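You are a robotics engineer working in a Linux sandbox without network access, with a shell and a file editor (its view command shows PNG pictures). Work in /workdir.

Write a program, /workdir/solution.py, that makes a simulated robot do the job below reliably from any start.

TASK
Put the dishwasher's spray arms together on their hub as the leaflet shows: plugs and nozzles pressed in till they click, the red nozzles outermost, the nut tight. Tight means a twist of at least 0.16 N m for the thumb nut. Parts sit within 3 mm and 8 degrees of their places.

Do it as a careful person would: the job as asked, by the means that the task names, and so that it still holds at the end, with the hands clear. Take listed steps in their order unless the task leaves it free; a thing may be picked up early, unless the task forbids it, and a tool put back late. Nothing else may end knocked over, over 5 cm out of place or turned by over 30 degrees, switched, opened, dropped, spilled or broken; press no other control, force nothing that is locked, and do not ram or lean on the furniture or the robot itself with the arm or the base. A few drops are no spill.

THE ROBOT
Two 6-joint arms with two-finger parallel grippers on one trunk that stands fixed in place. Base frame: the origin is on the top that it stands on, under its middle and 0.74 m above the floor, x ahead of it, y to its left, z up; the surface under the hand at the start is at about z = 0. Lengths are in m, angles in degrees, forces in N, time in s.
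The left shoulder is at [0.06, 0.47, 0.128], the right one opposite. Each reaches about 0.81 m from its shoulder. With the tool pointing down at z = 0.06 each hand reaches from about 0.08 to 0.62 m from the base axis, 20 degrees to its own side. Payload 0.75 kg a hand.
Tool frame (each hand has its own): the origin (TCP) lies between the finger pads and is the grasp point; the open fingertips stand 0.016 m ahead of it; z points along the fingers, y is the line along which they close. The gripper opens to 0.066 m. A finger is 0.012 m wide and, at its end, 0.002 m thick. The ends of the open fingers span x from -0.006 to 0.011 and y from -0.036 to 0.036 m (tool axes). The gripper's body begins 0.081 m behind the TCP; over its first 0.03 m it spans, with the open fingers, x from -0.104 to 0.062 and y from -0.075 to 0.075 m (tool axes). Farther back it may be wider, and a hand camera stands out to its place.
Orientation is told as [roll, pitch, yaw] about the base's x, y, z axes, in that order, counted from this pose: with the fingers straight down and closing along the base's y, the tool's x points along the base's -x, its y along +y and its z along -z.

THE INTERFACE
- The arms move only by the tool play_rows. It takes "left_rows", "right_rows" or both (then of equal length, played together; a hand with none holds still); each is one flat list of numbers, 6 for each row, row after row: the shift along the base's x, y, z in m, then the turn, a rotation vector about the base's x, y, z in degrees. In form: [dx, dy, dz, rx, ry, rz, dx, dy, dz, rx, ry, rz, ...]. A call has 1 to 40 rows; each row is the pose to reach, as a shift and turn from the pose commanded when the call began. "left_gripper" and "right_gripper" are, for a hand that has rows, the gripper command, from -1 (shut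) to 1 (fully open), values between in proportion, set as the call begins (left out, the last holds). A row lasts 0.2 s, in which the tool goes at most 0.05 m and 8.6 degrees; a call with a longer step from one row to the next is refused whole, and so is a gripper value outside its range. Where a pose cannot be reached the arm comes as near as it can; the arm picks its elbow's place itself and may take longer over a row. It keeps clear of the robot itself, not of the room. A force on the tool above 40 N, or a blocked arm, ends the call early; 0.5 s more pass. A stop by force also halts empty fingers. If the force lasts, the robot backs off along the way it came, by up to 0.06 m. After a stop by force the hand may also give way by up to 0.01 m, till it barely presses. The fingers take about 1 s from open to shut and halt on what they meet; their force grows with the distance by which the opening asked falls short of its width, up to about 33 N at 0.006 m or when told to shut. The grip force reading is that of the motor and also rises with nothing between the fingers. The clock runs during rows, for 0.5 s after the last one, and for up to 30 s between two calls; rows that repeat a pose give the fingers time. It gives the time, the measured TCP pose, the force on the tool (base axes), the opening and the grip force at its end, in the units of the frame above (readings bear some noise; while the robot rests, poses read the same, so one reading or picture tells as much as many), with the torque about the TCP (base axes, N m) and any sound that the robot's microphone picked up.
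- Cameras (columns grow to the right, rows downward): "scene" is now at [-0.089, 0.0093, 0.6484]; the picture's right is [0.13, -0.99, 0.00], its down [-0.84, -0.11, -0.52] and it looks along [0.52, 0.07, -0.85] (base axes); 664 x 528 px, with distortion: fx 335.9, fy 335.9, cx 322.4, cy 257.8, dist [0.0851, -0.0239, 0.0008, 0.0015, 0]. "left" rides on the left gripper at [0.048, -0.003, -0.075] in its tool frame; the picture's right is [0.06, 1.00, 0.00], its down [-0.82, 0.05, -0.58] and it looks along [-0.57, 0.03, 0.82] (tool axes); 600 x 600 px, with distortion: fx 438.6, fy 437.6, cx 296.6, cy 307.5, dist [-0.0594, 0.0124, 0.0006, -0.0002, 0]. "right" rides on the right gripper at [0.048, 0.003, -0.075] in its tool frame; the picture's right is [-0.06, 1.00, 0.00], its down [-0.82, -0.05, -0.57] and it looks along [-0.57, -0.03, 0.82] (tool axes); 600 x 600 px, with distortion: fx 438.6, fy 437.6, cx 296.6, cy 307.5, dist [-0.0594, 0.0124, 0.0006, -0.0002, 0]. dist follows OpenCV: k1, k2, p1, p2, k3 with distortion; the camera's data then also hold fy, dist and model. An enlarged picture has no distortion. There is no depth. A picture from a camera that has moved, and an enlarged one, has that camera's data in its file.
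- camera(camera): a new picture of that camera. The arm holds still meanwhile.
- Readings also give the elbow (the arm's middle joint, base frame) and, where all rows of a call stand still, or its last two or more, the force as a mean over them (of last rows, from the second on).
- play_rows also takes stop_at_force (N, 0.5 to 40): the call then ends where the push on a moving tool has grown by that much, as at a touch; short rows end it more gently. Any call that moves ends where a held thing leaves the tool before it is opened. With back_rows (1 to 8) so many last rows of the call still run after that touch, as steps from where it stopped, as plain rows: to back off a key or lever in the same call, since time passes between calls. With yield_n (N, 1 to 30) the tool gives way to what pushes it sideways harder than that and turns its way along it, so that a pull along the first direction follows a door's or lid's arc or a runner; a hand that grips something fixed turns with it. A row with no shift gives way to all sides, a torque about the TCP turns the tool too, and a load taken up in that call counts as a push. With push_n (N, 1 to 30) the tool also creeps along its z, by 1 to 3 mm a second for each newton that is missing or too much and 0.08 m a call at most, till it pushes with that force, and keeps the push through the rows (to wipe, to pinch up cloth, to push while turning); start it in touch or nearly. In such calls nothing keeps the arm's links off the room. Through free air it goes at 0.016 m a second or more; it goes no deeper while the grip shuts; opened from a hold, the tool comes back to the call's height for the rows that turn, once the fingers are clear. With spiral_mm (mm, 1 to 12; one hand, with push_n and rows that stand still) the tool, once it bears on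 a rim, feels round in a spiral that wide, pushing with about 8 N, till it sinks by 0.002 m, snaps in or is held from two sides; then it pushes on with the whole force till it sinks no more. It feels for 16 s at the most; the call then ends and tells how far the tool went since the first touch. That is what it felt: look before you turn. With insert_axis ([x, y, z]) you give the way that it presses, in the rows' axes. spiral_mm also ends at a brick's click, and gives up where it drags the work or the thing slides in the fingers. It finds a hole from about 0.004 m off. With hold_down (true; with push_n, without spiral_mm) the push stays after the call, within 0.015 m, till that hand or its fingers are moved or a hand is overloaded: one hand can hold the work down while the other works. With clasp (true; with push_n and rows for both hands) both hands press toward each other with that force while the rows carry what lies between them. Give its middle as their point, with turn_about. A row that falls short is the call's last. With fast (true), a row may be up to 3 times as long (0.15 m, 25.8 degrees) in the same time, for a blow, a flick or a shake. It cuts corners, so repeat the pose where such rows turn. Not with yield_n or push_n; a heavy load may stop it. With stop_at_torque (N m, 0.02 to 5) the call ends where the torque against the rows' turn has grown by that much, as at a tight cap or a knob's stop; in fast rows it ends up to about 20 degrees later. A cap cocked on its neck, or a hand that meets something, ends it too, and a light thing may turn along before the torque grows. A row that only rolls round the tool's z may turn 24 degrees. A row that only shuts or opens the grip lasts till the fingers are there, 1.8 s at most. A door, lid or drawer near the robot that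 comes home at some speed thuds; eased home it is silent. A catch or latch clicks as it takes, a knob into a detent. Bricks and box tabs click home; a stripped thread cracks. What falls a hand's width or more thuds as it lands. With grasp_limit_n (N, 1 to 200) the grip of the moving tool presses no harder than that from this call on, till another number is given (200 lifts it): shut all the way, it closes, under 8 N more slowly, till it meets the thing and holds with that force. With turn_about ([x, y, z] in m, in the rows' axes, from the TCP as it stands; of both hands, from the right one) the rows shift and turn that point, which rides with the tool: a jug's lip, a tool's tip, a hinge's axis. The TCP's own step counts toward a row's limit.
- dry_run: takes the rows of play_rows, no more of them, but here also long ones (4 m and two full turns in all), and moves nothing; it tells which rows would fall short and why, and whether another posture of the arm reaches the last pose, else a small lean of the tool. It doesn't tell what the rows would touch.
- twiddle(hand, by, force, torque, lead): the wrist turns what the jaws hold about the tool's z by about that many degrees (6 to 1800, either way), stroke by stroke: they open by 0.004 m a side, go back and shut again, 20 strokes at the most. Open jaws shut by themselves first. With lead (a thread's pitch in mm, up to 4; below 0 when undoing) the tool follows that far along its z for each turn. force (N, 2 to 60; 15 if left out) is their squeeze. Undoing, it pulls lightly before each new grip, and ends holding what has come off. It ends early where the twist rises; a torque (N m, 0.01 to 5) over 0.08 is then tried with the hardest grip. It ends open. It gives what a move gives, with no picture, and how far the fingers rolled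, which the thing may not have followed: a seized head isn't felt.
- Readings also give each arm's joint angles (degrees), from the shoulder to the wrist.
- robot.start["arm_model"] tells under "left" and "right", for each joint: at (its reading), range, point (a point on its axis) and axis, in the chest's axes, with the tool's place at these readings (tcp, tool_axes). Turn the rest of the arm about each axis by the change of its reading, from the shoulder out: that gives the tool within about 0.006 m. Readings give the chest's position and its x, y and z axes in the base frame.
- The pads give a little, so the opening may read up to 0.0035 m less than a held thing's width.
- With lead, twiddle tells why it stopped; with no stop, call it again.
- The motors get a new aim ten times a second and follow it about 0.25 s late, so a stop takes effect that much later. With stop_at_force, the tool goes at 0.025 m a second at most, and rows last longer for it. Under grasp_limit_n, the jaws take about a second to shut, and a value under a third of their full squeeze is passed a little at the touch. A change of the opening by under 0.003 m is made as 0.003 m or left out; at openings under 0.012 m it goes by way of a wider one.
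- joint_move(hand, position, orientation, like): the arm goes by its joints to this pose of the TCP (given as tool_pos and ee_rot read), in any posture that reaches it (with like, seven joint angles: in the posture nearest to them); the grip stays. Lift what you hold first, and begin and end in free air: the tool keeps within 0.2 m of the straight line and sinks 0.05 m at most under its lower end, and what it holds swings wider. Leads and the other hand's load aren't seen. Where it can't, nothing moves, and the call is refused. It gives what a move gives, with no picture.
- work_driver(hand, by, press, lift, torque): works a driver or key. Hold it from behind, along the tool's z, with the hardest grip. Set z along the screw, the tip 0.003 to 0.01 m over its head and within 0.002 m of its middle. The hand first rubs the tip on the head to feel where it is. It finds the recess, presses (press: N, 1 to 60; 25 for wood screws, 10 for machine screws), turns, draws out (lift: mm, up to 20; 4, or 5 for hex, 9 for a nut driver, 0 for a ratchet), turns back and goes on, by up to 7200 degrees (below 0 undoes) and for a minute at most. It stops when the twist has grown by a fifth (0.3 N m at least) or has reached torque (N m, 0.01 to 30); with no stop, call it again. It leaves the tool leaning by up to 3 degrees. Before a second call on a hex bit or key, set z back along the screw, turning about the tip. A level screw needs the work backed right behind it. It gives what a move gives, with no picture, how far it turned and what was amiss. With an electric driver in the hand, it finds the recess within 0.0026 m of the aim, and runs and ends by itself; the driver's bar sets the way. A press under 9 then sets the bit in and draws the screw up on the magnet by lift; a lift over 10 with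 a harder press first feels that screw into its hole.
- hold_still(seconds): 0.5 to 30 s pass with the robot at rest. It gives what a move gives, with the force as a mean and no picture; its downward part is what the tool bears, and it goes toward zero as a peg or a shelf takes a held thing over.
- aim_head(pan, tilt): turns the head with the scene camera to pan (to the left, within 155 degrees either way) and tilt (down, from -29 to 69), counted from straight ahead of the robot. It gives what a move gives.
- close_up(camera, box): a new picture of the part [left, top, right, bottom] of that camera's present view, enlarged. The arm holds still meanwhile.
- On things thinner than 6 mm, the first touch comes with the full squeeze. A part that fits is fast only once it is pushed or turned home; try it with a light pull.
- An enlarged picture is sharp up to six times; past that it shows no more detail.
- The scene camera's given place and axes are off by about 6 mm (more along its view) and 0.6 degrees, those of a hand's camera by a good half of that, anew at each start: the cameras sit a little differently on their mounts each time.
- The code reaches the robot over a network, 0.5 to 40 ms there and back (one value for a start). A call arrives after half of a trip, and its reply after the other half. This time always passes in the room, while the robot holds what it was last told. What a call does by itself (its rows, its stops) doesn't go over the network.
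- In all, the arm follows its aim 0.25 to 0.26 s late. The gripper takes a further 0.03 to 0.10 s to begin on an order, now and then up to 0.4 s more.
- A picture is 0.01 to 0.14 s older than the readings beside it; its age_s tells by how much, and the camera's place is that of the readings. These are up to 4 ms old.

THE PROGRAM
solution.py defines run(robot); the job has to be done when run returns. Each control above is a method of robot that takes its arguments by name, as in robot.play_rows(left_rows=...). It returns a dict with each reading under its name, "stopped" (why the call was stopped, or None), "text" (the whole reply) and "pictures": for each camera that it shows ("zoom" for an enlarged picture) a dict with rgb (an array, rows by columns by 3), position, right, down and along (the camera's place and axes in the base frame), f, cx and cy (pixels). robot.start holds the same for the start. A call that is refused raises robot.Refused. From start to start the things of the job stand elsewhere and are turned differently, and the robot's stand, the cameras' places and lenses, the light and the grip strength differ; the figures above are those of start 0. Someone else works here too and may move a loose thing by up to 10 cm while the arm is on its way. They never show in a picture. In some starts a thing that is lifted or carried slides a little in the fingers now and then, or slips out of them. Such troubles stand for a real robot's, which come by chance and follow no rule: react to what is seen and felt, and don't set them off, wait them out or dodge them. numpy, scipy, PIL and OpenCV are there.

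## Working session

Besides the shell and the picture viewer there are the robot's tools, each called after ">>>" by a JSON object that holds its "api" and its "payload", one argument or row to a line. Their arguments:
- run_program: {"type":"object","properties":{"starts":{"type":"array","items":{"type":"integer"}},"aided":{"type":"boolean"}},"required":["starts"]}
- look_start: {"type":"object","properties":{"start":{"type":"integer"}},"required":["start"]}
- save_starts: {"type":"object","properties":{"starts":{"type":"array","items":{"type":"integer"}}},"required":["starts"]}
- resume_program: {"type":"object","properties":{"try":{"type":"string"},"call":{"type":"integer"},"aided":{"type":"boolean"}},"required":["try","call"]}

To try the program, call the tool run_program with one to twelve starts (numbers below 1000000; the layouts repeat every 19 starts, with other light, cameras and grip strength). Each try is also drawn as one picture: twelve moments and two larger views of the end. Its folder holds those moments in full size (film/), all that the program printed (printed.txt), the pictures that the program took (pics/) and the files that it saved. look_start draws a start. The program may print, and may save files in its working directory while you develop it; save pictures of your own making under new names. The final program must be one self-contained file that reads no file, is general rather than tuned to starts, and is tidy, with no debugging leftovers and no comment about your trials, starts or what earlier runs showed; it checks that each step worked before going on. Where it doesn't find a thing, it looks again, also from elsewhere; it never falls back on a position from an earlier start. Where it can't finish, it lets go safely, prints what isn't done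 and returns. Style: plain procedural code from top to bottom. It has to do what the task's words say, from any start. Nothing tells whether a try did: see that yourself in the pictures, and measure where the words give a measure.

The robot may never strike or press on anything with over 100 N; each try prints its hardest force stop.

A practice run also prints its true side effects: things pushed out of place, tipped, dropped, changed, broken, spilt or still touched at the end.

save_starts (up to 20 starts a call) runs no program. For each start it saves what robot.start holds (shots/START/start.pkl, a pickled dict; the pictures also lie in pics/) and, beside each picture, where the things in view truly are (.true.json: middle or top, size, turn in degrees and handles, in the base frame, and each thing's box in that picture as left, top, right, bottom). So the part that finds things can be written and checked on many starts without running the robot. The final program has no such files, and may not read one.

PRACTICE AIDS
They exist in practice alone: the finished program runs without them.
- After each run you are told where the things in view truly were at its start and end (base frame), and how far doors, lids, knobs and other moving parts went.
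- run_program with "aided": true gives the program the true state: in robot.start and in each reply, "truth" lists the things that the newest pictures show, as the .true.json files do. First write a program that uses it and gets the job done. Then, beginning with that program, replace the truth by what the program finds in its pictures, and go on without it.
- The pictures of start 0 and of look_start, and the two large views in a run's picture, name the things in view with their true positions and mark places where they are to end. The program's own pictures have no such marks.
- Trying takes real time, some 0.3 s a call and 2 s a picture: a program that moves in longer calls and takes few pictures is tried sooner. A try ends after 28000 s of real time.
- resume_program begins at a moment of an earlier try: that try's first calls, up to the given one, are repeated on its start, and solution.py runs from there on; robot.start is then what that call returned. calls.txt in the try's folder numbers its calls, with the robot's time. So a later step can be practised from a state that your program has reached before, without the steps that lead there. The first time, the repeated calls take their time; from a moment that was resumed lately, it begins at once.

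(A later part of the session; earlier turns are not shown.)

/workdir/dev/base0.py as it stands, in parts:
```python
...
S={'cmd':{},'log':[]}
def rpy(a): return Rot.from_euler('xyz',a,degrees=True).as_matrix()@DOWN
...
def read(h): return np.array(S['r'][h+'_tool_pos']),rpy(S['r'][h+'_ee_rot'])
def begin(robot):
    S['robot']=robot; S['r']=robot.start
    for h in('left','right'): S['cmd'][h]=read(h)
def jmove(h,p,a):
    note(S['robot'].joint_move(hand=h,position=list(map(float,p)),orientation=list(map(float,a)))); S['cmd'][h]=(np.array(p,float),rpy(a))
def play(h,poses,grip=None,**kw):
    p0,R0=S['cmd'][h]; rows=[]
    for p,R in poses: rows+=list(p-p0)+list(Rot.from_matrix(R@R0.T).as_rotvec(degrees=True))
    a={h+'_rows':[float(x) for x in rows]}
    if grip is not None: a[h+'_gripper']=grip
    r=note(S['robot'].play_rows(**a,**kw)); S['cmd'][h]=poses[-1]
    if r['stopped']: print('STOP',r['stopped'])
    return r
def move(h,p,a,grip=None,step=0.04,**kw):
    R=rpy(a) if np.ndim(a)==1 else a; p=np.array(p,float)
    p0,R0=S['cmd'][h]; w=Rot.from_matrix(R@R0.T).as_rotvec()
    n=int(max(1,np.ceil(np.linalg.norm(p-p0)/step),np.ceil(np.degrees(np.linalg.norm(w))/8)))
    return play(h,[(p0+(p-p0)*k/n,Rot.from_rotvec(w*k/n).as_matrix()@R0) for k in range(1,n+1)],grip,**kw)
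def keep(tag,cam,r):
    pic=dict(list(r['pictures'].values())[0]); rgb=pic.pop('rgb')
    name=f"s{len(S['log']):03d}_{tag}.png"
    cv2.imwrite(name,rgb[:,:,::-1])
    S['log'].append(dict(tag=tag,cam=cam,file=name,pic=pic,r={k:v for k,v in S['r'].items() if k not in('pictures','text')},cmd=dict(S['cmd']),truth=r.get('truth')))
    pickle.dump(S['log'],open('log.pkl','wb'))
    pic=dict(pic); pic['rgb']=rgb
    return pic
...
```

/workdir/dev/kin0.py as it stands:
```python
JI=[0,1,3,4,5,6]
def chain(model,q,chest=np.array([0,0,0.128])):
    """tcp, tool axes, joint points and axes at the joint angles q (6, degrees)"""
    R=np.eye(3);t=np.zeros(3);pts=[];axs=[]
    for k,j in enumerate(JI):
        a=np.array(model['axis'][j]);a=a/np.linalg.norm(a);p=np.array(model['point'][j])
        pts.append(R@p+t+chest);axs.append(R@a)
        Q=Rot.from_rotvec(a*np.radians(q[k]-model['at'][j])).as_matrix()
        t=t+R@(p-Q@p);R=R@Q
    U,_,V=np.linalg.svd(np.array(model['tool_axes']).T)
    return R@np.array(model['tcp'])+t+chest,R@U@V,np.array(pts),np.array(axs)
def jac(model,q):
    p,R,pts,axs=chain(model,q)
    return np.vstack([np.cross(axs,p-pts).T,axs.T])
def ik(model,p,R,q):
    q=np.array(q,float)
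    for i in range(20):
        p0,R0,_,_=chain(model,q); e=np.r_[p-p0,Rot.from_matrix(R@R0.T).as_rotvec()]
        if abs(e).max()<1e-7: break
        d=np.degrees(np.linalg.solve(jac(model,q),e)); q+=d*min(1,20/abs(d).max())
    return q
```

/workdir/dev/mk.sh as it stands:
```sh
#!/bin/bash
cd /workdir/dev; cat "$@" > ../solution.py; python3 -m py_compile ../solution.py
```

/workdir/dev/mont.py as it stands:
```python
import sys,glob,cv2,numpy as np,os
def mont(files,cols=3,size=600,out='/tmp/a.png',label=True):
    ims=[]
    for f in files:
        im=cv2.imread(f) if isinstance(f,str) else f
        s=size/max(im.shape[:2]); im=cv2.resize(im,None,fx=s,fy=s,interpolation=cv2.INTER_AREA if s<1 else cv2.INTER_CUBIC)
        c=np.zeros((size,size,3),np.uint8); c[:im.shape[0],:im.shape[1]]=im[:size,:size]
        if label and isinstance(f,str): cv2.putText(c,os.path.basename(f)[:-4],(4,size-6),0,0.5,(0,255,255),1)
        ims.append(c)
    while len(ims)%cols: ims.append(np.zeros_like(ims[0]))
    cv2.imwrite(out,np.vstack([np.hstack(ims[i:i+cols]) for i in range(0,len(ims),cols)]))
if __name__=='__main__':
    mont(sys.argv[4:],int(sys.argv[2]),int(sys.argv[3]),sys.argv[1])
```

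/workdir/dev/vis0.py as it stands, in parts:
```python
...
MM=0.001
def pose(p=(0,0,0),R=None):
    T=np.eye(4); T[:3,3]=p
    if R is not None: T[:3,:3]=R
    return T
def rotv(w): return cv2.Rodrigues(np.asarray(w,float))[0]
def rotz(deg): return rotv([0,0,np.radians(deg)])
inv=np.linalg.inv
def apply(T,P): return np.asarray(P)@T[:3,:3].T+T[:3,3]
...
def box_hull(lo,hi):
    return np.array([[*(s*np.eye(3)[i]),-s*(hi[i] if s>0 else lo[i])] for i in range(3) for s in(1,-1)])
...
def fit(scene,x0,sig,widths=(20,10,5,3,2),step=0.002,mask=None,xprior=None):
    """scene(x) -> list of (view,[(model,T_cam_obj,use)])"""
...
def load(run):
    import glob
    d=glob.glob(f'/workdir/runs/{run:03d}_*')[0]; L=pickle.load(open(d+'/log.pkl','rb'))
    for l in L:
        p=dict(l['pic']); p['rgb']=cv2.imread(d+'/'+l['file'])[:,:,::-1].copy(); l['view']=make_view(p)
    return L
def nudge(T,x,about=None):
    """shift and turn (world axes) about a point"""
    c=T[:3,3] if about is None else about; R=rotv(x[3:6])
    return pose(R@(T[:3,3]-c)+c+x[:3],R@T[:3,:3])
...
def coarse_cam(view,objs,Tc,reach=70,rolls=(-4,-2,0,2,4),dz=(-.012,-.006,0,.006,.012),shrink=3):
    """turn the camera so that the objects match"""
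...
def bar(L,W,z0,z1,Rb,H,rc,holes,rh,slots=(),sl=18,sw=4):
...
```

View /tmp/a.png

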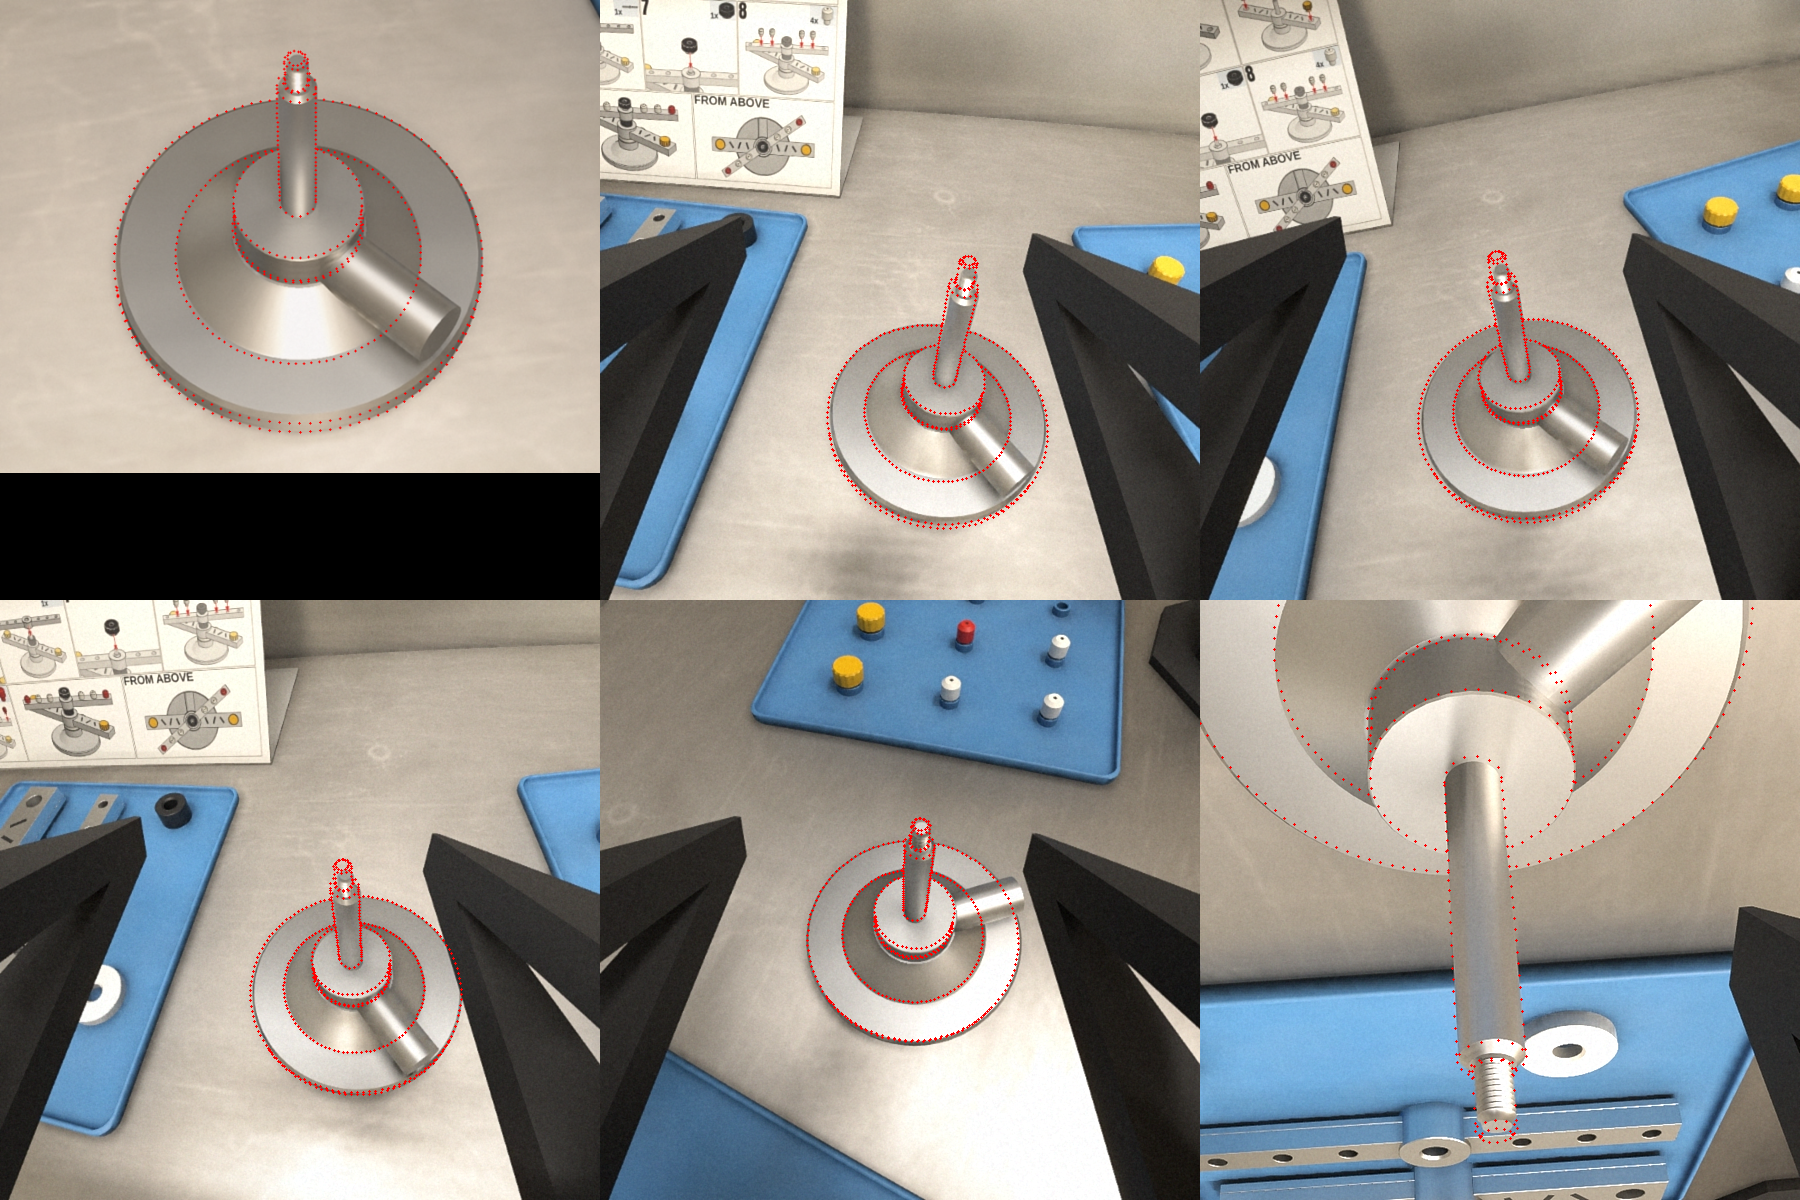

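```bash
cd /workdir/dev; cat > t5.py <<'E'
from vis0 import *
from mont import mont
import json
np.set_printoptions(precision=2,suppress=True,linewidth=180)
L=load(5);L4=load(4)
names='W z1 Rb rc hole rh s1 s2 s3 | Wn z1n Rbn rcn h1 h2 h3 rhn Hn | Rr rr Hr | nx ny nyaw rx ry'.replace('| ','').split()
d=np.array([35.7,22,24.5,8.8,118.2,9.6,42,64,86, 21.8,18.7,19.5,8.8,48,84,120,5.4,22., 24,8.8,9, -1,-1,0,0,0])
def objs(d):
    W=bar(280,d[0],5,d[1],d[2],28,d[3],[d[4]],d[5],[(d[6],20),(d[7],-20),(d[8],35)]); N=bar(270,d[9],4,d[10],d[11],d[17],d[12],d[13:16],d[16])
    for m in (W,N): m['cones']=[]; m['circles']=m['circles']
    W['hulls'].append(box_hull(np.array([-20,-20,0])*MM,np.array([20,20,27.5])*MM)); N['hulls'].append(box_hull(np.array([-17,-14,0])*MM,np.array([17,14,21.5])*MM))
    R=dict(circles=[(0,0,d[20]*MM,d[18]*MM),(0,0,d[20]*MM,d[19]*MM)],lines=[],cones=[],hulls=[])
    return [(W,pose([.324,.293,.005],rotz(-4)),1),(N,pose([.319+d[21]*MM,.209+d[22]*MM,.005],rotz(-4+d[23])),1),(R,pose([.244+d[24]*MM,.135+d[25]*MM,.005]),1)]
def mask(v,U):
    m=v.setdefault('dk',cv2.dilate(cv2.morphologyEx((v['rgb'].max(2)<50).astype(np.uint8),cv2.MORPH_OPEN,np.ones((25,25))),np.ones((9,9))))
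    return m[np.clip(U[:,1].astype(int),0,599),np.clip(U[:,0].astype(int),0,599)]==0
V=[[L[i]['view']] for i in range(1,43)]+[[L4[i]['view'],L4[i+1]['view']] for i in(0,2,4,6,8,10,12)]
Tc=[]
for vs in V:
    v=vs[0]; T=nudge(v['T'],np.r_[.005,.004,.002,np.radians([3,1.6,-1.2])]); T=coarse_cam(v,objs(d),T,reach=40,rolls=(-2,0,2),dz=(-.006,0,.006)); O=objs(d)
    r=fit(lambda x:[(v,[(m,inv(nudge(T,x))@To,u) for m,To,u in O])],np.zeros(6),[.01]*3+[.03]*3,widths=(8,5,3),mask=mask); Tc.append(nudge(T,r['x']))
n=len(d)
for it in range(3):
    Hs=np.eye(n)/0.003**2; g=np.zeros(n); sh=[]; keep=[]
    for k,vs in enumerate(V):
        if 0<k<12 and it<2: continue
        sg=np.r_[[.0002]*n,[.01]*3,[.03]*3]
        def sc(x):
            O=objs(d+x[:n]*1000);Ti=inv(nudge(Tc[k],x[n:])); return [(v,[(m,Ti@To,u) for m,To,u in O]) for v in vs]
        r=fit(sc,np.zeros(n+6),sg,widths=(2.5,),mask=mask); sh.append(r['share']); keep.append((k,r))
        if r['share']>.6:
            I=inv(r['cov'][:n,:n]); Hs+=I-np.eye(n)/.0002**2; g+=I@r['x'][:n]
    dd=np.linalg.solve(Hs,g); d=d+dd*1000
    for k,r in keep: Tc[k]=nudge(Tc[k],r['x'][n:]+r['cov'][n:,:n]@inv(r['cov'][:n,:n])@(dd-r['x'][:n]))
    print(dict(zip(names,np.round(d,2).tolist()))); print(np.round(sh,2))
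pickle.dump((Tc,d),open('t5.pkl','wb'))
E
time python3 t5.py
```

```text
{'W': 35.69, 'z1': 21.94, 'Rb': 24.58, 'rc': 8.72, 'hole': 118.17, 'rh': 9.43, 's1': 42.11, 's2': 64.15, 's3': 86.16, 'Wn': 21.9, 'z1n': 19.44, 'Rbn': 19.66, 'rcn': 8.67, 'h1': 47.97, 'h2': 83.99, 'h3': 119.96, 'rhn': 5.35, 'Hn': 22.47, 'Rr': 23.96, 'rr': 8.56, 'Hr': 9.64, 'nx': -1.07, 'ny': -0.78, 'nyaw': -0.01, 'rx': -1.27, 'ry': 0.22}
[0.95 0.95 0.95 0.97 0.98 0.98 0.94 0.96 0.97 0.88 0.93 0.95 0.89 0.89 0.95 0.94 0.71 0.94 0.94 0.96 0.96 0.87 0.93 0.87 0.98 0.98 0.69 0.64 0.96 0.95 0.89 0.95 0.91 0.95 0.98
 0.93 0.92 0.91]
{'W': 35.69, 'z1': 22.03, 'Rb': 24.61, 'rc': 8.72, 'hole': 118.16, 'rh': 9.42, 's1': 42.12, 's2': 64.16, 's3': 86.18, 'Wn': 21.9, 'z1n': 19.68, 'Rbn': 19.67, 'rcn': 8.67, 'h1': 47.98, 'h2': 84.0, 'h3': 119.95, 'rhn': 5.35, 'Hn': 22.69, 'Rr': 23.98, 'rr': 8.55, 'Hr': 9.94, 'nx': -1.07, 'ny': -0.77, 'nyaw': -0.01, 'rx': -1.41, 'ry': 0.21}
[0.96 0.95 0.96 0.97 0.98 0.98 0.94 0.97 0.97 0.88 0.94 0.96 0.92 0.89 0.95 0.94 0.71 0.94 0.95 0.96 0.97 0.87 0.94 0.88 0.98 0.99 0.7  0.65 0.96 0.96 0.89 0.96 0.91 0.96 0.98
 0.94 0.93 0.92]
{'W': 35.69, 'z1': 22.08, 'Rb': 24.6, 'rc': 8.69, 'hole': 118.07, 'rh': 9.37, 's1': 42.12, 's2': 64.17, 's3': 86.19, 'Wn': 21.91, 'z1n': 19.73, 'Rbn': 19.66, 'rcn': 8.64, 'h1': 47.97, 'h2': 83.98, 'h3': 119.95, 'rhn': 5.35, 'Hn': 22.74, 'Rr': 23.98, 'rr': 8.44, 'Hr': 9.99, 'nx': -1.08, 'ny': -0.78, 'nyaw': -0.02, 'rx': -1.48, 'ry': 0.2}
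[0.96 0.97 0.96 0.97 0.97 0.97 0.97 0.97 0.96 0.96 0.96 0.97 0.95 0.96 0.97 0.98 0.98 0.94 0.97 0.96 0.88 0.93 0.96 0.92 0.89 0.95 0.94 0.71 0.94 0.95 0.96 0.97 0.87 0.94 0.88
 0.98 0.99 0.7  0.64 0.96 0.96 0.89 0.96 0.91 0.95 0.98 0.94 0.93 0.92]
real	0m38.409s
user	0m45.571s
sys	0m0.468s
```

```bash
cd /workdir/dev; python3 - <<'E'
s=open('t5.py').read()
s=s.replace("s1 s2 s3 |","zs Hw sw |").replace("9.6,42,64,86, 21.8,18.7,19.5,8.8,48,84,120,5.4,22., 24,8.8,9,","9.4,21.9,27.7,4, 21.9,19,19.66,8.7,48,84,120,5.35,22., 24,8.5,9,").replace("[35.7,22,24.5,8.8,118.2","[35.7,21.5,24.6,8.7,118.1")
s=s.replace("W=bar(280,d[0],5,d[1],d[2],28,d[3],[d[4]],d[5],[(d[6],20),(d[7],-20),(d[8],35)]);","W=bar(280,d[0],5,d[1],d[2],d[7],d[3],[d[4]],d[5],[(42,20),(64,-20),(86,35)],14+d[8],d[8]); W['lines'][4:]=[(np.r_[a[:2],d[6]*MM],np.r_[b[:2],d[6]*MM]) for a,b in W['lines'][4:]]; W['hulls']=[];")
s=s.replace("np.array([20,20,27.5])","np.array([20,20,27])").replace("(0,0,d[20]*MM,d[18]*MM),(0,0,d[20]*MM,d[19]*MM)","(0,0,9*MM,d[18]*MM),(0,0,d[20]*MM,d[19]*MM)")
open('t5.py','w').write(s)
E
python3 t5.py | grep W
cat > t6.py <<'E'
from vis0 import *
exec(open('kin0.py').read())
from base0 import rpy
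from scipy.optimize import least_squares
np.set_printoptions(precision=2,suppress=True,linewidth=180)
L=load(5); M=pickle.load(open('/workdir/runs/005_start6/model.pkl','rb'))['left']; Tc,d=pickle.load(open('t5.pkl','rb'))
D=[]
for l,T in zip(L[1:43],Tc):
    r=l['r']; Tr=pose(r['left_tool_pos'],rpy(r['left_ee_rot'])); q=ik(M,Tr[:3,3],Tr[:3,:3],np.array(r['left_joint angles'])[JI])
    C=inv(Tr)@l['view']['T']; D.append((q,C,T,l['view']['T']))
C0=pose(np.mean([x[1][:3,3] for x in D],0),Rot.from_matrix([x[1][:3,:3] for x in D]).mean().as_matrix()); print(C0[:3,3]*1000,np.round(C0[:3,:3],4).tolist())
for k,(q,C,T,Tv) in enumerate(D):
    Tt=T@inv(C0); Tr=Tv@inv(C0); qt=ik(M,Tt[:3,3],Tt[:3,:3],q); qr=ik(M,Tr[:3,3],Tr[:3,:3],q)
    print(L[k+1]['tag'],q.round(0),'dq',qt-qr,'dp',(Tt[:3,3]-Tr[:3,3])*1000,'dr',Rot.from_matrix(Tt[:3,:3]@Tr[:3,:3].T).as_rotvec(degrees=True))
E
python3 t6.py
```

```text
{'W': 35.7, 'z1': 20.97, 'Rb': 24.59, 'rc': 8.71, 'hole': 117.99, 'rh': 9.34, 'zs': 21.4, 'Hw': 27.05, 'sw': 3.95, 'Wn': 21.89, 'z1n': 18.72, 'Rbn': 19.67, 'rcn': 8.66, 'h1': 47.93, 'h2': 83.91, 'h3': 119.88, 'rhn': 5.34, 'Hn': 21.72, 'Rr': 23.93, 'rr': 8.49, 'Hr': 9.55, 'nx': -1.0, 'ny': -0.76, 'nyaw': -0.0, 'rx': -1.15, 'ry': 0.3}
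{'W': 35.71, 'z1': 20.94, 'Rb': 24.61, 'rc': 8.71, 'hole': 117.98, 'rh': 9.34, 'zs': 21.38, 'Hw': 26.95, 'sw': 3.95, 'Wn': 21.89, 'z1n': 18.74, 'Rbn': 19.67, 'rcn': 8.66, 'h1': 47.93, 'h2': 83.92, 'h3': 119.86, 'rhn': 5.35, 'Hn': 21.73, 'Rr': 23.96, 'rr': 8.67, 'Hr': 9.81, 'nx': -1.02, 'ny': -0.75, 'nyaw': -0.01, 'rx': -1.28, 'ry': 0.28}
{'W': 35.7, 'z1': 20.97, 'Rb': 24.59, 'rc': 8.68, 'hole': 117.97, 'rh': 9.34, 'zs': 21.42, 'Hw': 26.98, 'sw': 3.93, 'Wn': 21.91, 'z1n': 18.74, 'Rbn': 19.65, 'rcn': 8.64, 'h1': 47.93, 'h2': 83.92, 'h3': 119.89, 'rhn': 5.35, 'Hn': 21.76, 'Rr': 23.95, 'rr': 8.59, 'Hr': 9.97, 'nx': -1.01, 'ny': -0.77, 'nyaw': -0.01, 'rx': -1.32, 'ry': 0.27}
[ 48.17  -2.69 -74.22] [[0.0599, -0.8167, -0.5739], [0.9982, 0.0491, 0.0343], [0.0002, -0.5749, 0.8182]]
j0_1 [ 40.  -3. 102.   3.  92.  20.] dq [-0.82  1.49 -1.63 -1.51  3.48 -1.46] dp [3.59 9.53 1.64] dr [ 2.99  1.76 -0.98]
j0_-1 [ 40.  -3. 101.   3.  92.  20.] dq [-0.8   1.44 -1.62 -1.5   3.5  -1.44] dp [3.3  9.58 1.87] dr [ 2.96  1.79 -0.99]
j1_1 [ 40.  -2. 101.   3.  92.  20.] dq [-0.78  1.53 -1.71 -1.53  3.55 -1.42] dp [3.6  9.37 1.87] dr [ 3.    1.81 -1.  ]
j1_-1 [ 40.  -3. 101.   3.  92.  19.] dq [-0.78  1.53 -1.71 -1.51  3.55 -1.42] dp [3.45 9.34 1.77] dr [ 3.01  1.81 -0.99]
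j2_1 [ 40.  -3. 102.   3.  92.  20.] dq [-0.82  1.55 -1.73 -1.52  3.57 -1.47] dp [3.72 9.4  1.93] dr [ 3.    1.82 -1.01]
j2_-1 [ 40.  -3. 101.   3.  92.  20.] dq [-0.79  1.46 -1.64 -1.51  3.51 -1.43] dp [3.38 9.52 1.77] dr [ 2.99  1.76 -0.98]
j3_1 [ 40.  -3. 101.   4.  92.  20.] dq [-0.77  1.49 -1.68 -1.52  3.54 -1.42] dp [3.42 9.43 1.83] dr [ 3.01  1.77 -1.  ]
j3_-1 [ 40.  -3. 101.   3.  92.  20.] dq [-0.77  1.49 -1.67 -1.52  3.51 -1.41] dp [3.38 9.36 1.82] dr [ 3.    1.78 -0.97]
j4_1 [ 40.  -3. 101.   3.  92.  20.] dq [-0.8   1.52 -1.73 -1.52  3.56 -1.42] dp [3.64 9.39 1.96] dr [ 3.    1.77 -0.97]
j4_-1 [ 40.  -3. 101.   3.  92.  20.] dq [-0.78  1.54 -1.73 -1.51  3.55 -1.43] dp [3.59 9.28 1.82] dr [ 3.    1.79 -0.99]
j5_1 [ 40.  -3. 101.   3.  92.  20.] dq [-0.78  1.53 -1.69 -1.51  3.52 -1.41] dp [3.5  9.31 1.66] dr [ 3.01  1.8  -0.98]
j5_-1 [ 40.  -3. 101.   3.  92.  20.] dq [-0.82  1.51 -1.69 -1.53  3.52 -1.46] dp [3.69 9.52 1.75] dr [ 3.    1.77 -0.99]
r [ 46.  16.  82. -12. 102. -33.] dq [-0.62  1.93 -2.78 -1.96  3.79 -1.54] dp [6.78 6.89 4.85] dr [ 3.32  1.15 -0.16]
r [ 33.   4.  99.  -3.  84. -71.] dq [-0.53  2.28 -2.71 -1.49  3.4  -1.2 ] dp [6.14 6.1  0.72] dr [ 2.75  1.86 -0.76]
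r [ 65.  -4. 112. -13.  80.  58.] dq [-1.3   0.63 -0.71 -1.46  2.88 -1.79] dp [ 7.63 11.32  2.93] dr [ 3.39  0.21 -0.21]
r [ 57.  -6. 110. -13.  84.  57.] dq [-1.21  0.84 -0.88 -1.34  2.83 -1.76] dp [ 5.86 10.82  2.43] dr [ 3.26  0.73 -0.15]
r [ 27. -11. 120.   4.  65. -49.] dq [-0.74  2.1  -1.95 -1.24  2.96 -1.38] dp [ 3.66  6.68 -2.05] dr [ 2.44  2.13 -1.23]
r [ 36.   7.  93.  14.  87. 124.] dq [-0.16  1.6  -2.17 -0.95  3.73 -0.72] dp [0.52 4.71 1.23] dr [ 2.2   1.97 -1.58]
r [ 60. -18. 119. -12.  60. 144.] dq [-1.22  0.97 -0.59 -0.27  2.11 -2.07] dp [ 5.12  7.88 -3.83] dr [ 2.94  0.57 -0.33]
r [ 39.   1.  94.  -9.  96. -38.] dq [-0.74  2.01 -2.43 -1.74  3.4  -1.51] dp [6.31 7.55 3.06] dr [ 3.12  1.58 -0.31]
r [ 29.   7.  89.   2. 107. -37.] dq [-0.46  2.26 -2.82 -1.79  3.79 -1.26] dp [5.33 6.78 3.51] dr [ 2.64  2.22 -0.93]
r [ 16.  -3. 103.   7.  83. -93.] dq [-0.08  2.54 -2.66 -1.24  3.13 -0.72] dp [ 4.2   3.61 -1.14] dr [ 1.87  2.47 -1.21]
r [ 51. -18. 128.  -9.  58.  84.] dq [-1.38  1.32 -0.98 -0.53  2.65 -2.19] dp [ 4.21  9.35 -2.54] dr [ 3.19  1.3  -0.52]
r [ 61.  10.  87.  -4. 103.  81.] dq [-0.74  0.74 -1.14 -1.5   3.46 -1.38] dp [4.93 9.86 4.97] dr [ 3.24  0.67 -0.43]
r [ 35.  16.  88.  12. 100.  67.] dq [-0.15  1.61 -2.44 -1.38  4.28 -0.58] dp [1.43 6.49 4.41] dr [ 2.6   2.16 -1.49]
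r [ 30.  20.  75.   5. 113. -40.] dq [-0.37  2.44 -3.52 -1.78  4.31 -1.16] dp [5.63 6.46 3.76] dr [ 2.58  2.15 -1.09]
r [ 29.  12.  95.   5.  90. -80.] dq [-0.31  2.24 -2.93 -1.58  3.69 -0.9 ] dp [5.31 5.51 1.51] dr [ 2.44  2.   -1.23]
r [ 32. -11. 110.  14.  82.  64.] dq [-0.1   1.56 -1.58 -1.38  3.46 -0.7 ] dp [-0.67  6.06 -0.57] dr [ 2.69  2.09 -1.62]
r [ 58.  -0. 108. -10.  86.  70.] dq [-1.12  0.69 -0.94 -1.34  3.05 -1.69] dp [ 5.69 10.52  3.86] dr [ 3.13  0.77 -0.37]
r [ 67. -10. 121. -22.  59. 133.] dq [-1.2   0.91 -0.64 -0.69  2.22 -1.83] dp [ 7.28  8.79 -1.89] dr [3.18 0.   0.02]
r [ 33.  -7. 105.   8.  91.  24.] dq [-0.69  1.51 -1.51 -1.4   3.34 -1.34] dp [1.78 8.76 0.77] dr [ 2.63  2.07 -1.2 ]
r [ 32.  -9. 114.   4.  76. -55.] dq [-0.84  2.23 -2.13 -1.39  3.1  -1.49] dp [ 5.2   7.23 -0.84] dr [ 2.63  2.03 -1.21]
r [  47.   -5.  104.   -7.   75. -175.] dq [-0.48  1.64 -1.66 -1.    2.63 -1.18] dp [ 4.43  4.84 -1.15] dr [ 2.77  1.05 -0.52]
r [  48.   -5.  104.   -7.   75. -175.] dq [-0.4   1.75 -1.76 -1.06  2.74 -1.09] dp [ 4.42  4.49 -1.28] dr [ 2.9   1.06 -0.48]
r [ 64. -23. 127. -43.  65. -73.] dq [-1.83  1.51 -1.16 -1.59  1.25 -1.53] dp [11.99  6.86  2.51] dr [ 2.93 -0.89  1.11]
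r [ 64. -23. 129. -39.  58. -99.] dq [-1.68  1.58 -1.13 -1.38  1.22 -1.52] dp [11.62  5.93  0.89] dr [ 2.89 -0.79  0.85]
r [  56.  -24.  129.  -31.   55. -112.] dq [-1.42  1.91 -1.41 -1.09  1.5  -1.62] dp [10.26  5.48 -0.78] dr [ 3.08 -0.11  0.52]
r [ 88.   5. 120. -47.  87. -69.] dq [-1.52  0.58 -0.44 -2.81  1.77 -1.02] dp [13.52  3.27  8.12] dr [ 2.2  -2.62  0.42]
r [ 85.  30.  85. -47. 110. -85.] dq [-0.79  0.53 -0.51 -2.63  2.01 -0.85] dp [8.5  3.06 8.2 ] dr [ 2.15 -2.35  0.68]
r [ 79.  39.  69. -36. 125. -59.] dq [-0.79  0.81 -1.38 -3.02  2.75 -1.81] dp [8.04 2.89 9.51] dr [ 2.84 -1.49  0.67]
r [ 79.  39.  69. -35. 125. -58.] dq [-0.78  0.85 -1.47 -3.06  2.83 -1.87] dp [8.11 2.77 9.72] dr [ 2.89 -1.47  0.64]
r [ 79.  39.  69. -35. 125. -57.] dq [-0.8   0.8  -1.37 -3.06  2.76 -1.84] dp [8.26 3.03 9.6 ] dr [ 2.88 -1.48  0.63]
```

```bash
cd /workdir/dev; cat > t7.py <<'E'
exec(open('t6.py').read().split('for k,(q,C')[0])
D=D[10:]
def grav(q):
    p,R,pts,axs=chain(M,q)
    masses=[(0.8,pts[1]*.35+pts[2]*.65,2),(0.32,pts[2]*.45+pts[3]*.55,3),(0.41,pts[3]*.5+pts[4]*.5,4),(0.12,pts[4]*.6+pts[5]*.4,5),(0.7,pts[5]+R@[-.008,0,.0],6)]
    return np.array([sum(np.cross(c-pts[j],[0,0,-9.81*m])@axs[j] for m,c,k in masses if j<k) for j in range(6)])
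G=np.array([grav(x[0]) for x in D]); QR=[ik(M,(x[3]@inv(C0))[:3,3],(x[3]@inv(C0))[:3,:3],x[0]) for x in D]
print(G.min(0),G.max(0))
def run(free,label):
    def res(z):
        x=np.zeros(30);x[free]=z; out=[]
        for (q,C,T,Tv),g,qr in zip(D,G,QR):
            p,R,_,_=chain(M,qr+x[:6]+x[6:12]*g+x[24:30]*(qr-[40,0,100,0,90,0])/57.3)
            Tp=pose(x[18:21]*MM,rotv(np.radians(x[21:24])))@pose(p,R)@pose(x[12:15]*MM,rotv(np.radians(x[15:18])))@C0
            E=Tp@inv(T); c=np.array([.32,.25,.02])
            out.append(np.r_[(apply(E,c)-c)*1000,Rot.from_matrix(E[:3,:3]).as_rotvec(degrees=True)*3])
        return np.r_[np.ravel(out),z*0.02]
    s=least_squares(res,np.zeros(len(free)),loss='soft_l1',f_scale=.5); x=np.zeros(30);x[free]=s.x; r=s.fun[:-len(free)].reshape(-1,6)/[1,1,1,3,3,3]
    print(label,'rms',np.sqrt((r**2).mean(0)),'max',abs(r).max(0)); print('  dq',x[:6],'comp',x[6:12],'cam',x[12:18],'world',x[18:24],'gain',x[24:])
    return r
base=[0,1,2,3,4,5,12,13,14,15,16,17,18,19,20]
run(base,'offsets')
r=run(base+[7,8,9,10],'+comp')
run(base+[7,8,9,10,21,22],'+comp+tilt')
run(base+[7,8,9,10,24,25,26,27,28,29],'+comp+gain')
print(r)
E
python3 t7.py
```

```text
[ 48.17  -2.69 -74.22] [[0.0599, -0.8167, -0.5739], [0.9982, 0.0491, 0.0343], [0.0002, -0.5749, 0.8182]]
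[ 0.    2.55  2.83 -0.15 -0.52 -0.02] [0.   7.8  3.92 0.45 0.21 0.03]
offsets rms [0.2  0.18 0.18 0.12 0.1  0.03] max [0.44 0.65 0.39 0.31 0.3  0.07]
  dq [ 0.72 -0.14  0.08 -1.13  3.14  0.04] comp [0. 0. 0. 0. 0. 0.] cam [ 1.46  2.33 -0.07 -0.08  0.22 -0.03] world [12.66 -0.56 -1.08  0.    0.    0.  ] gain [0. 0. 0. 0. 0. 0.]
+comp rms [0.21 0.18 0.19 0.1  0.08 0.04] max [0.61 0.54 0.43 0.37 0.21 0.07]
  dq [ 0.7   0.1   0.24 -1.1   3.11  0.02] comp [ 0.   -0.03 -0.07 -0.38 -0.13  0.  ] cam [ 1.48  2.33 -0.68 -0.09  0.22 -0.03] world [12.18 -0.08 -1.6   0.    0.    0.  ] gain [0. 0. 0. 0. 0. 0.]
+comp+tilt rms [0.17 0.14 0.18 0.1  0.07 0.03] max [0.47 0.55 0.37 0.37 0.22 0.07]
  dq [ 0.67  0.41 -0.1  -1.1   3.1   0.01] comp [ 0.   -0.02  0.02  0.05 -0.    0.  ] cam [ 1.41  2.33 -0.   -0.1   0.24 -0.  ] world [12.66 -0.72  0.63 -0.22 -0.27  0.  ] gain [0. 0. 0. 0. 0. 0.]
+comp+gain rms [0.17 0.14 0.16 0.1  0.07 0.04] max [0.44 0.39 0.34 0.35 0.2  0.13]
  dq [ 0.71  0.02 -0.12 -1.11  3.04  0.03] comp [ 0.    0.02 -0.    0.29 -0.21  0.  ] cam [ 1.36  2.35 -0.44 -0.09  0.2  -0.02] world [11.56  0.34 -0.86  0.    0.    0.  ] gain [-0.13 -0.17  0.18  0.43  0.08  0.  ]
[[-0.    0.1   0.04 -0.06  0.05  0.01]
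 [-0.22 -0.06 -0.07 -0.05  0.07  0.02]
 [ 0.08  0.35  0.05 -0.09 -0.03  0.01]
 [-0.16  0.1   0.33  0.04 -0.04  0.03]
 [-0.08  0.08 -0.26  0.01  0.01 -0.03]
 [ 0.2   0.12  0.06  0.07 -0.04 -0.01]
 [ 0.28 -0.05  0.07  0.04  0.12  0.04]
 [-0.33 -0.   -0.01  0.06  0.02  0.05]
 [ 0.45 -0.02  0.03  0.09 -0.07  0.03]
 [ 0.02  0.12 -0.21 -0.05 -0.03  0.03]
 [-0.14  0.19  0.03  0.02 -0.04  0.01]
 [-0.16 -0.01  0.3   0.1   0.03  0.  ]
 [ 0.18  0.02 -0.14 -0.07 -0.13 -0.05]
 [-0.04 -0.08 -0.33  0.03 -0.   -0.02]
 [-0.07  0.04  0.1  -0.16  0.03  0.02]
 [-0.28  0.13  0.43  0.08 -0.03 -0.01]
 [ 0.01 -0.06  0.28  0.08  0.05 -0.01]
 [-0.02 -0.14 -0.21 -0.37  0.21  0.04]
 [ 0.13  0.21 -0.35  0.18 -0.08 -0.04]
 [ 0.14  0.    0.02 -0.09 -0.12 -0.07]
 [ 0.08  0.08  0.05  0.02  0.13  0.01]
 [-0.06  0.12  0.09  0.04  0.01  0.06]
 [-0.04  0.11  0.05  0.05  0.03  0.05]
 [ 0.11  0.17  0.15 -0.07 -0.    0.03]
 [ 0.22 -0.54 -0.03 -0.14  0.06 -0.03]
 [ 0.33 -0.13 -0.03 -0.08  0.03 -0.01]
 [ 0.18  0.11 -0.12 -0.11  0.02  0.  ]
 [-0.61 -0.2  -0.33 -0.02  0.1  -0.02]
 [-0.31 -0.42  0.21  0.06  0.18  0.04]
 [ 0.05 -0.19  0.05  0.03  0.07 -0.07]
 [ 0.06 -0.07 -0.18 -0.    0.06 -0.06]
 [-0.17 -0.3  -0.05  0.01  0.08 -0.05]]
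```

```bash
cd /workdir/dev; cat > e3.py <<'E'
def run(robot):
    begin(robot); h='right'; M=robot.start['arm_model'][h]; pickle.dump(robot.start['arm_model'],open('model.pkl','wb'))
    def joints(): return ik(M,*read(h),np.array(S['r'][h+'_joint angles'])[JI])
    jmove(h,[0.36,-0.2,0.25],[0,0,0]); move(h,[0.40,-0.05,0.18],[0,0,0])
    q0=ik(M,*S['cmd'][h],joints()); rec=[]
    amp=np.array([.6,1.2,1.2,.7,.7,.7])
    def step(q,n=1):
        r=play(h,[chain(M,q)[:2]]*n); rec.append(np.r_[r['t'],q-q0,joints()-q0,r[h+'_contact_force'],read(h)[0]])
    for f in np.r_[np.arange(0,1,.1),np.arange(1,-1,-.1),np.arange(-1,1,.1),np.arange(1,0,-.1)]: step(q0+amp*f)
    for i in range(4): step(q0,10)
    for f in (1,-1,1,-1,.8,-.8,.6,-.6,2,-2): step(q0+amp*f); step(q0+amp*f); step(q0+amp*f,10)
    np.save('rec.npy',np.array(rec))
E
./mk.sh base0.py kin0.py e3.py
cat > plot.py <<'E'
import numpy as np,cv2
def plot(series,w=900,h=260,title=''):
    im=np.full((h,w,3),255,np.uint8); xs=np.concatenate([s[0] for s in series]); ys=np.concatenate([s[1] for s in series])
    x0,x1,y0,y1=xs.min(),xs.max(),ys.min(),ys.max()+1e-9
    f=lambda x,y:(int(45+(x-x0)/(x1-x0)*(w-55)),int(h-15-(y-y0)/(y1-y0)*(h-30)))
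    st=10**np.floor(np.log10((y1-y0)/3)); st*=2 if (y1-y0)/st>10 else 1
    for y in np.arange(np.ceil(y0/st),y1/st)*st:
        cv2.line(im,f(x0,y),f(x1,y),(225,225,225)); cv2.putText(im,f'{y:.2g}',(2,f(x0,y)[1]+4),0,.35,(0,0,0))
    for s,c in zip(series,[(200,0,0),(0,0,220),(0,150,0),(0,0,0),(200,0,200),(0,150,200)]):
        P=[f(*p) for p in zip(*s)]; cv2.polylines(im,[np.array(P)],False,c,1,cv2.LINE_AA)
        for p in P: cv2.circle(im,p,2,c,-1)
    cv2.putText(im,title,(60,12),0,.45,(0,0,0)); return im
E
```

```text
(no output)
```

>>> {"api": "run_program", "payload": {
  "starts": [1],
  "aided": true
}}

```text
start 1: the program crashed; ended at 91 s after 91 calls; force stops 0; side effects: none; picture: runs/006_start1/film.png
truly, at the start (base frame, m): spray arm hub middle [0.335, 0.046, 0.073], turned 170.0 degrees; bearing ring middle [0.285, 0.231, 0.01], turned -90.0 degrees; wide wash arm middle [0.355, 0.394, 0.019], turned 0.0 degrees; spacer bush middle [0.414, 0.234, 0.015], turned 28.0 degrees; narrow rinse arm middle [0.355, 0.309, 0.016], turned 0.0 degrees; flush plug middle [0.452, -0.208, 0.017], turned -93.0 degrees; flush plug middle [0.448, -0.288, 0.017], turned -93.0 degrees; white nozzle middle [0.267, -0.198, 0.018], turned -93.0 degrees; white nozzle middle [0.263, -0.278, 0.018], turned -93.0 degrees; white nozzle middle [0.349, -0.362, 0.018], turned -93.0 degrees; white nozzle middle [0.357, -0.203, 0.018], turned -93.0 degrees; red nozzle middle [0.272, -0.41, 0.014], turned -112.0 degrees; red nozzle middle [0.353, -0.282, 0.018], turned -93.0 degrees; thumb nut middle [0.444, -0.367, 0.015], turned -93.0 degrees; nozzle tray middle [0.363, -0.288, 0.007], turned -93.0 degrees; spray arm tray middle [0.355,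 0.319, 0.006], turned -90.0 degrees
truly, at the end (base frame, m): spray arm hub middle [0.335, 0.046, 0.073], turned 170.0 degrees; bearing ring middle [0.285, 0.231, 0.01], turned -90.0 degrees; wide wash arm middle [0.355, 0.394, 0.019], turned 0.0 degrees; spacer bush middle [0.414, 0.234, 0.015], turned 28.0 degrees; narrow rinse arm middle [0.355, 0.309, 0.016], turned 0.0 degrees; flush plug middle [0.452, -0.208, 0.017], turned -93.0 degrees; flush plug middle [0.448, -0.288, 0.017], turned -93.0 degrees; white nozzle middle [0.267, -0.198, 0.018], turned -93.0 degrees; white nozzle middle [0.263, -0.278, 0.018], turned -93.0 degrees; white nozzle middle [0.349, -0.362, 0.018], turned -93.0 degrees; white nozzle middle [0.357, -0.203, 0.018], turned -93.0 degrees; red nozzle middle [0.272, -0.41, 0.014], turned -112.0 degrees; red nozzle middle [0.353, -0.282, 0.018], turned -93.0 degrees; thumb nut middle [0.444, -0.367, 0.015], turned -93.0 degrees; nozzle tray middle [0.363, -0.288, 0.007], turned -93.0 degrees; spray arm tray middle [0.355, 0.319, 0.006], turned -90.0 degrees
Traceback (most recent call last):
  File "solution.py", line 75, in run
    for f in (1,-1,1,-1,.8,-.8,.6,-.6,2,-2): step(q0+amp*f); step(q0+amp*f); step(q0+amp*f,10)
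                                             ~~~~^^^^^^^^^^
  File "solution.py", line 72, in step
    r=play(h,[chain(M,q)[:2]]*n); rec.append(np.r_[r['t'],q-q0,joints()-q0,r[h+'_contact_force'],read(h)[0]])
  File "solution.py", line 21, in play
    r=note(S['robot'].play_rows(**a,**kw)); S['cmd'][h]=poses[-1]
           ~~~~~~~~~~~~~~~~~~~~^^^^^^^^^^
Refused: row 1 steps farther than a row can; nothing moved
```

```bash
cd /workdir/dev; python3 -c "
from plot import *
import glob
r=np.load(sorted(glob.glob('../runs/*/rec.npy'))[-1]); k=np.arange(len(r))
ims=[plot([(k,r[:,1+j]),(k,r[:,7+j])],title=f'j{j} cmd blue, read red') for j in range(6)]
cv2.imwrite('/tmp/a.png',np.vstack([np.hstack(ims[i:i+2]) for i in (0,2,4)]))"
```

```text
Traceback (most recent call last):
  File "<string>", line 4, in <module>
    r=np.load(sorted(glob.glob('../runs/*/rec.npy'))[-1]); k=np.arange(len(r))
              ~~~~~~~~~~~~~~~~~~~~~~~~~~~~~~~~~~~~~~^^^^
IndexError: list index out of range
```

View /tmp/a.png

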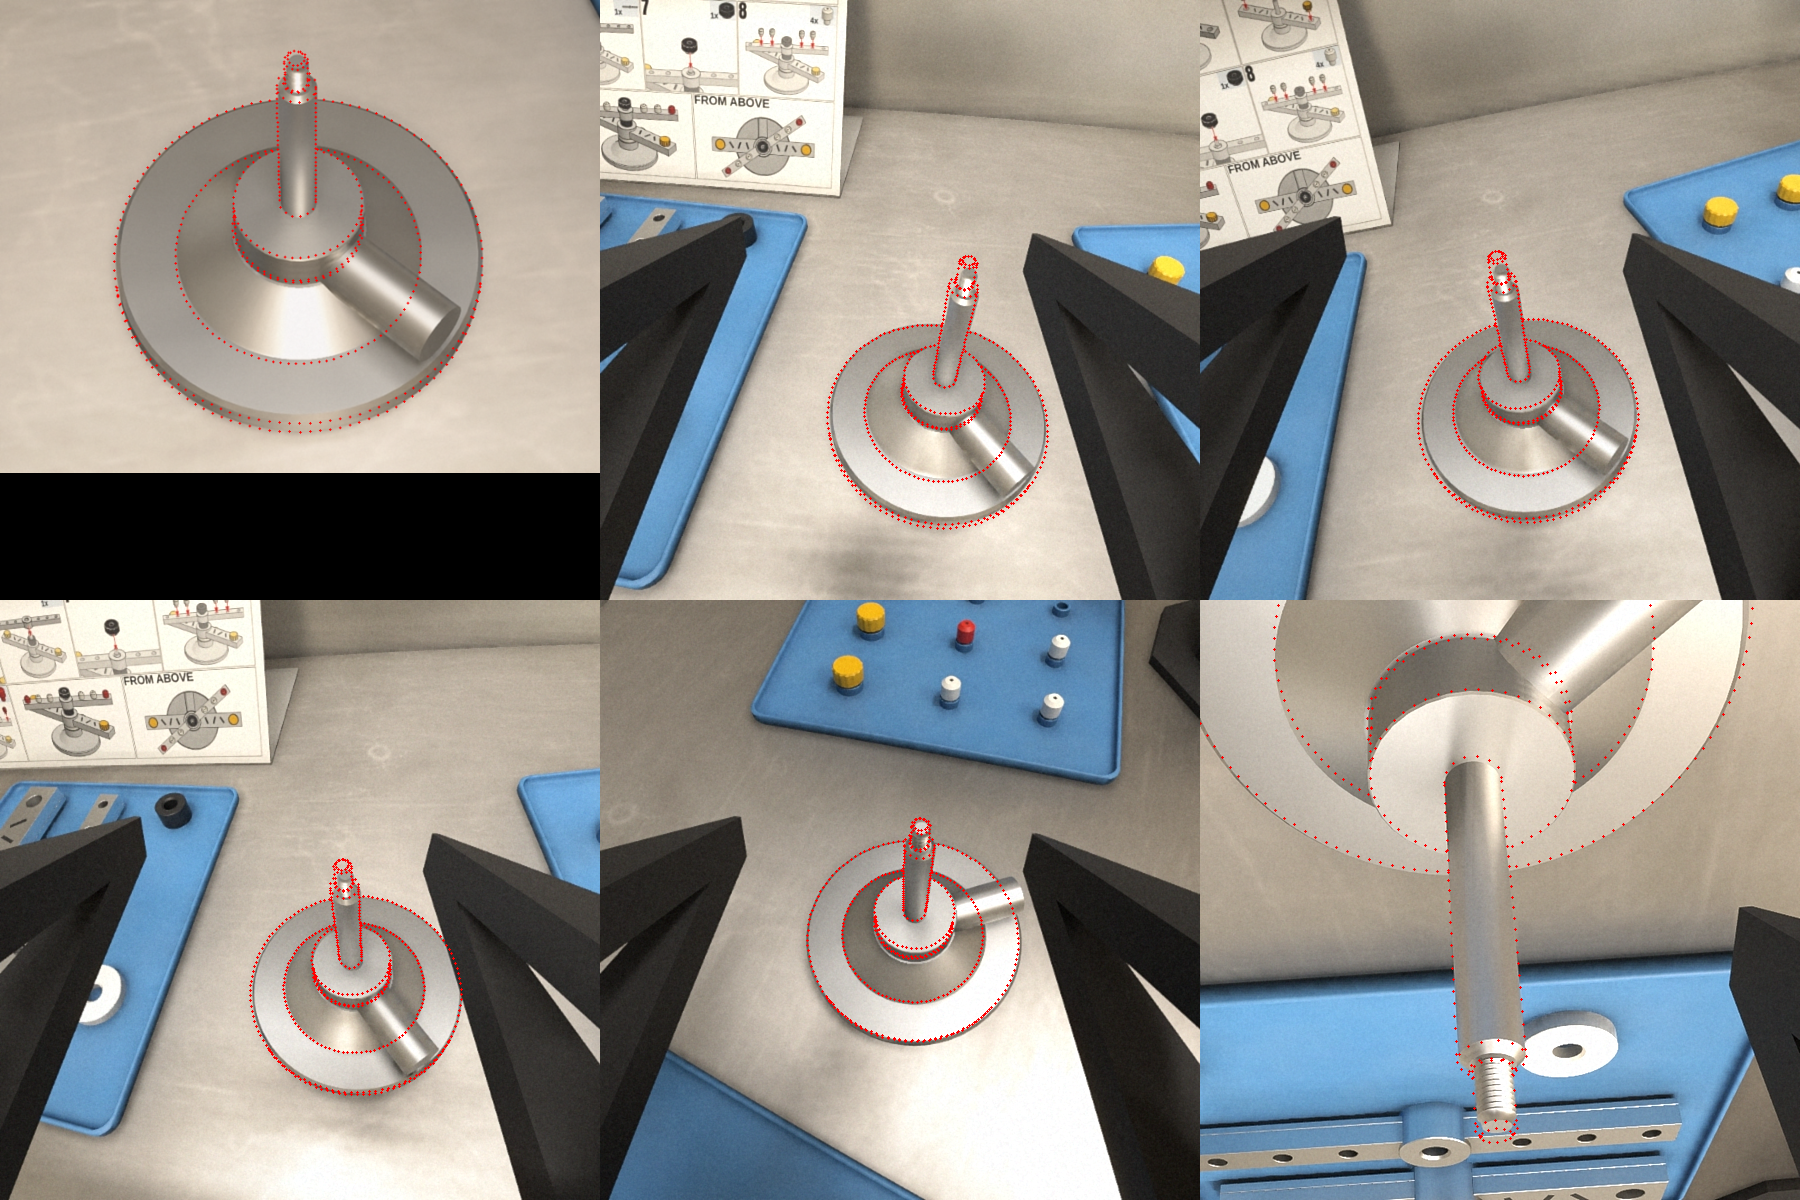

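```bash
cd /workdir/dev; sed -i 's/for f in (1,-1,1,-1,.8,-.8,.6,-.6,2,-2)/for f in (.8,-.8,.8,-.8,.6,-.6,0,.6,0,-.6)/' e3.py; ./mk.sh base0.py kin0.py e3.py
```

```text
(no output)
```

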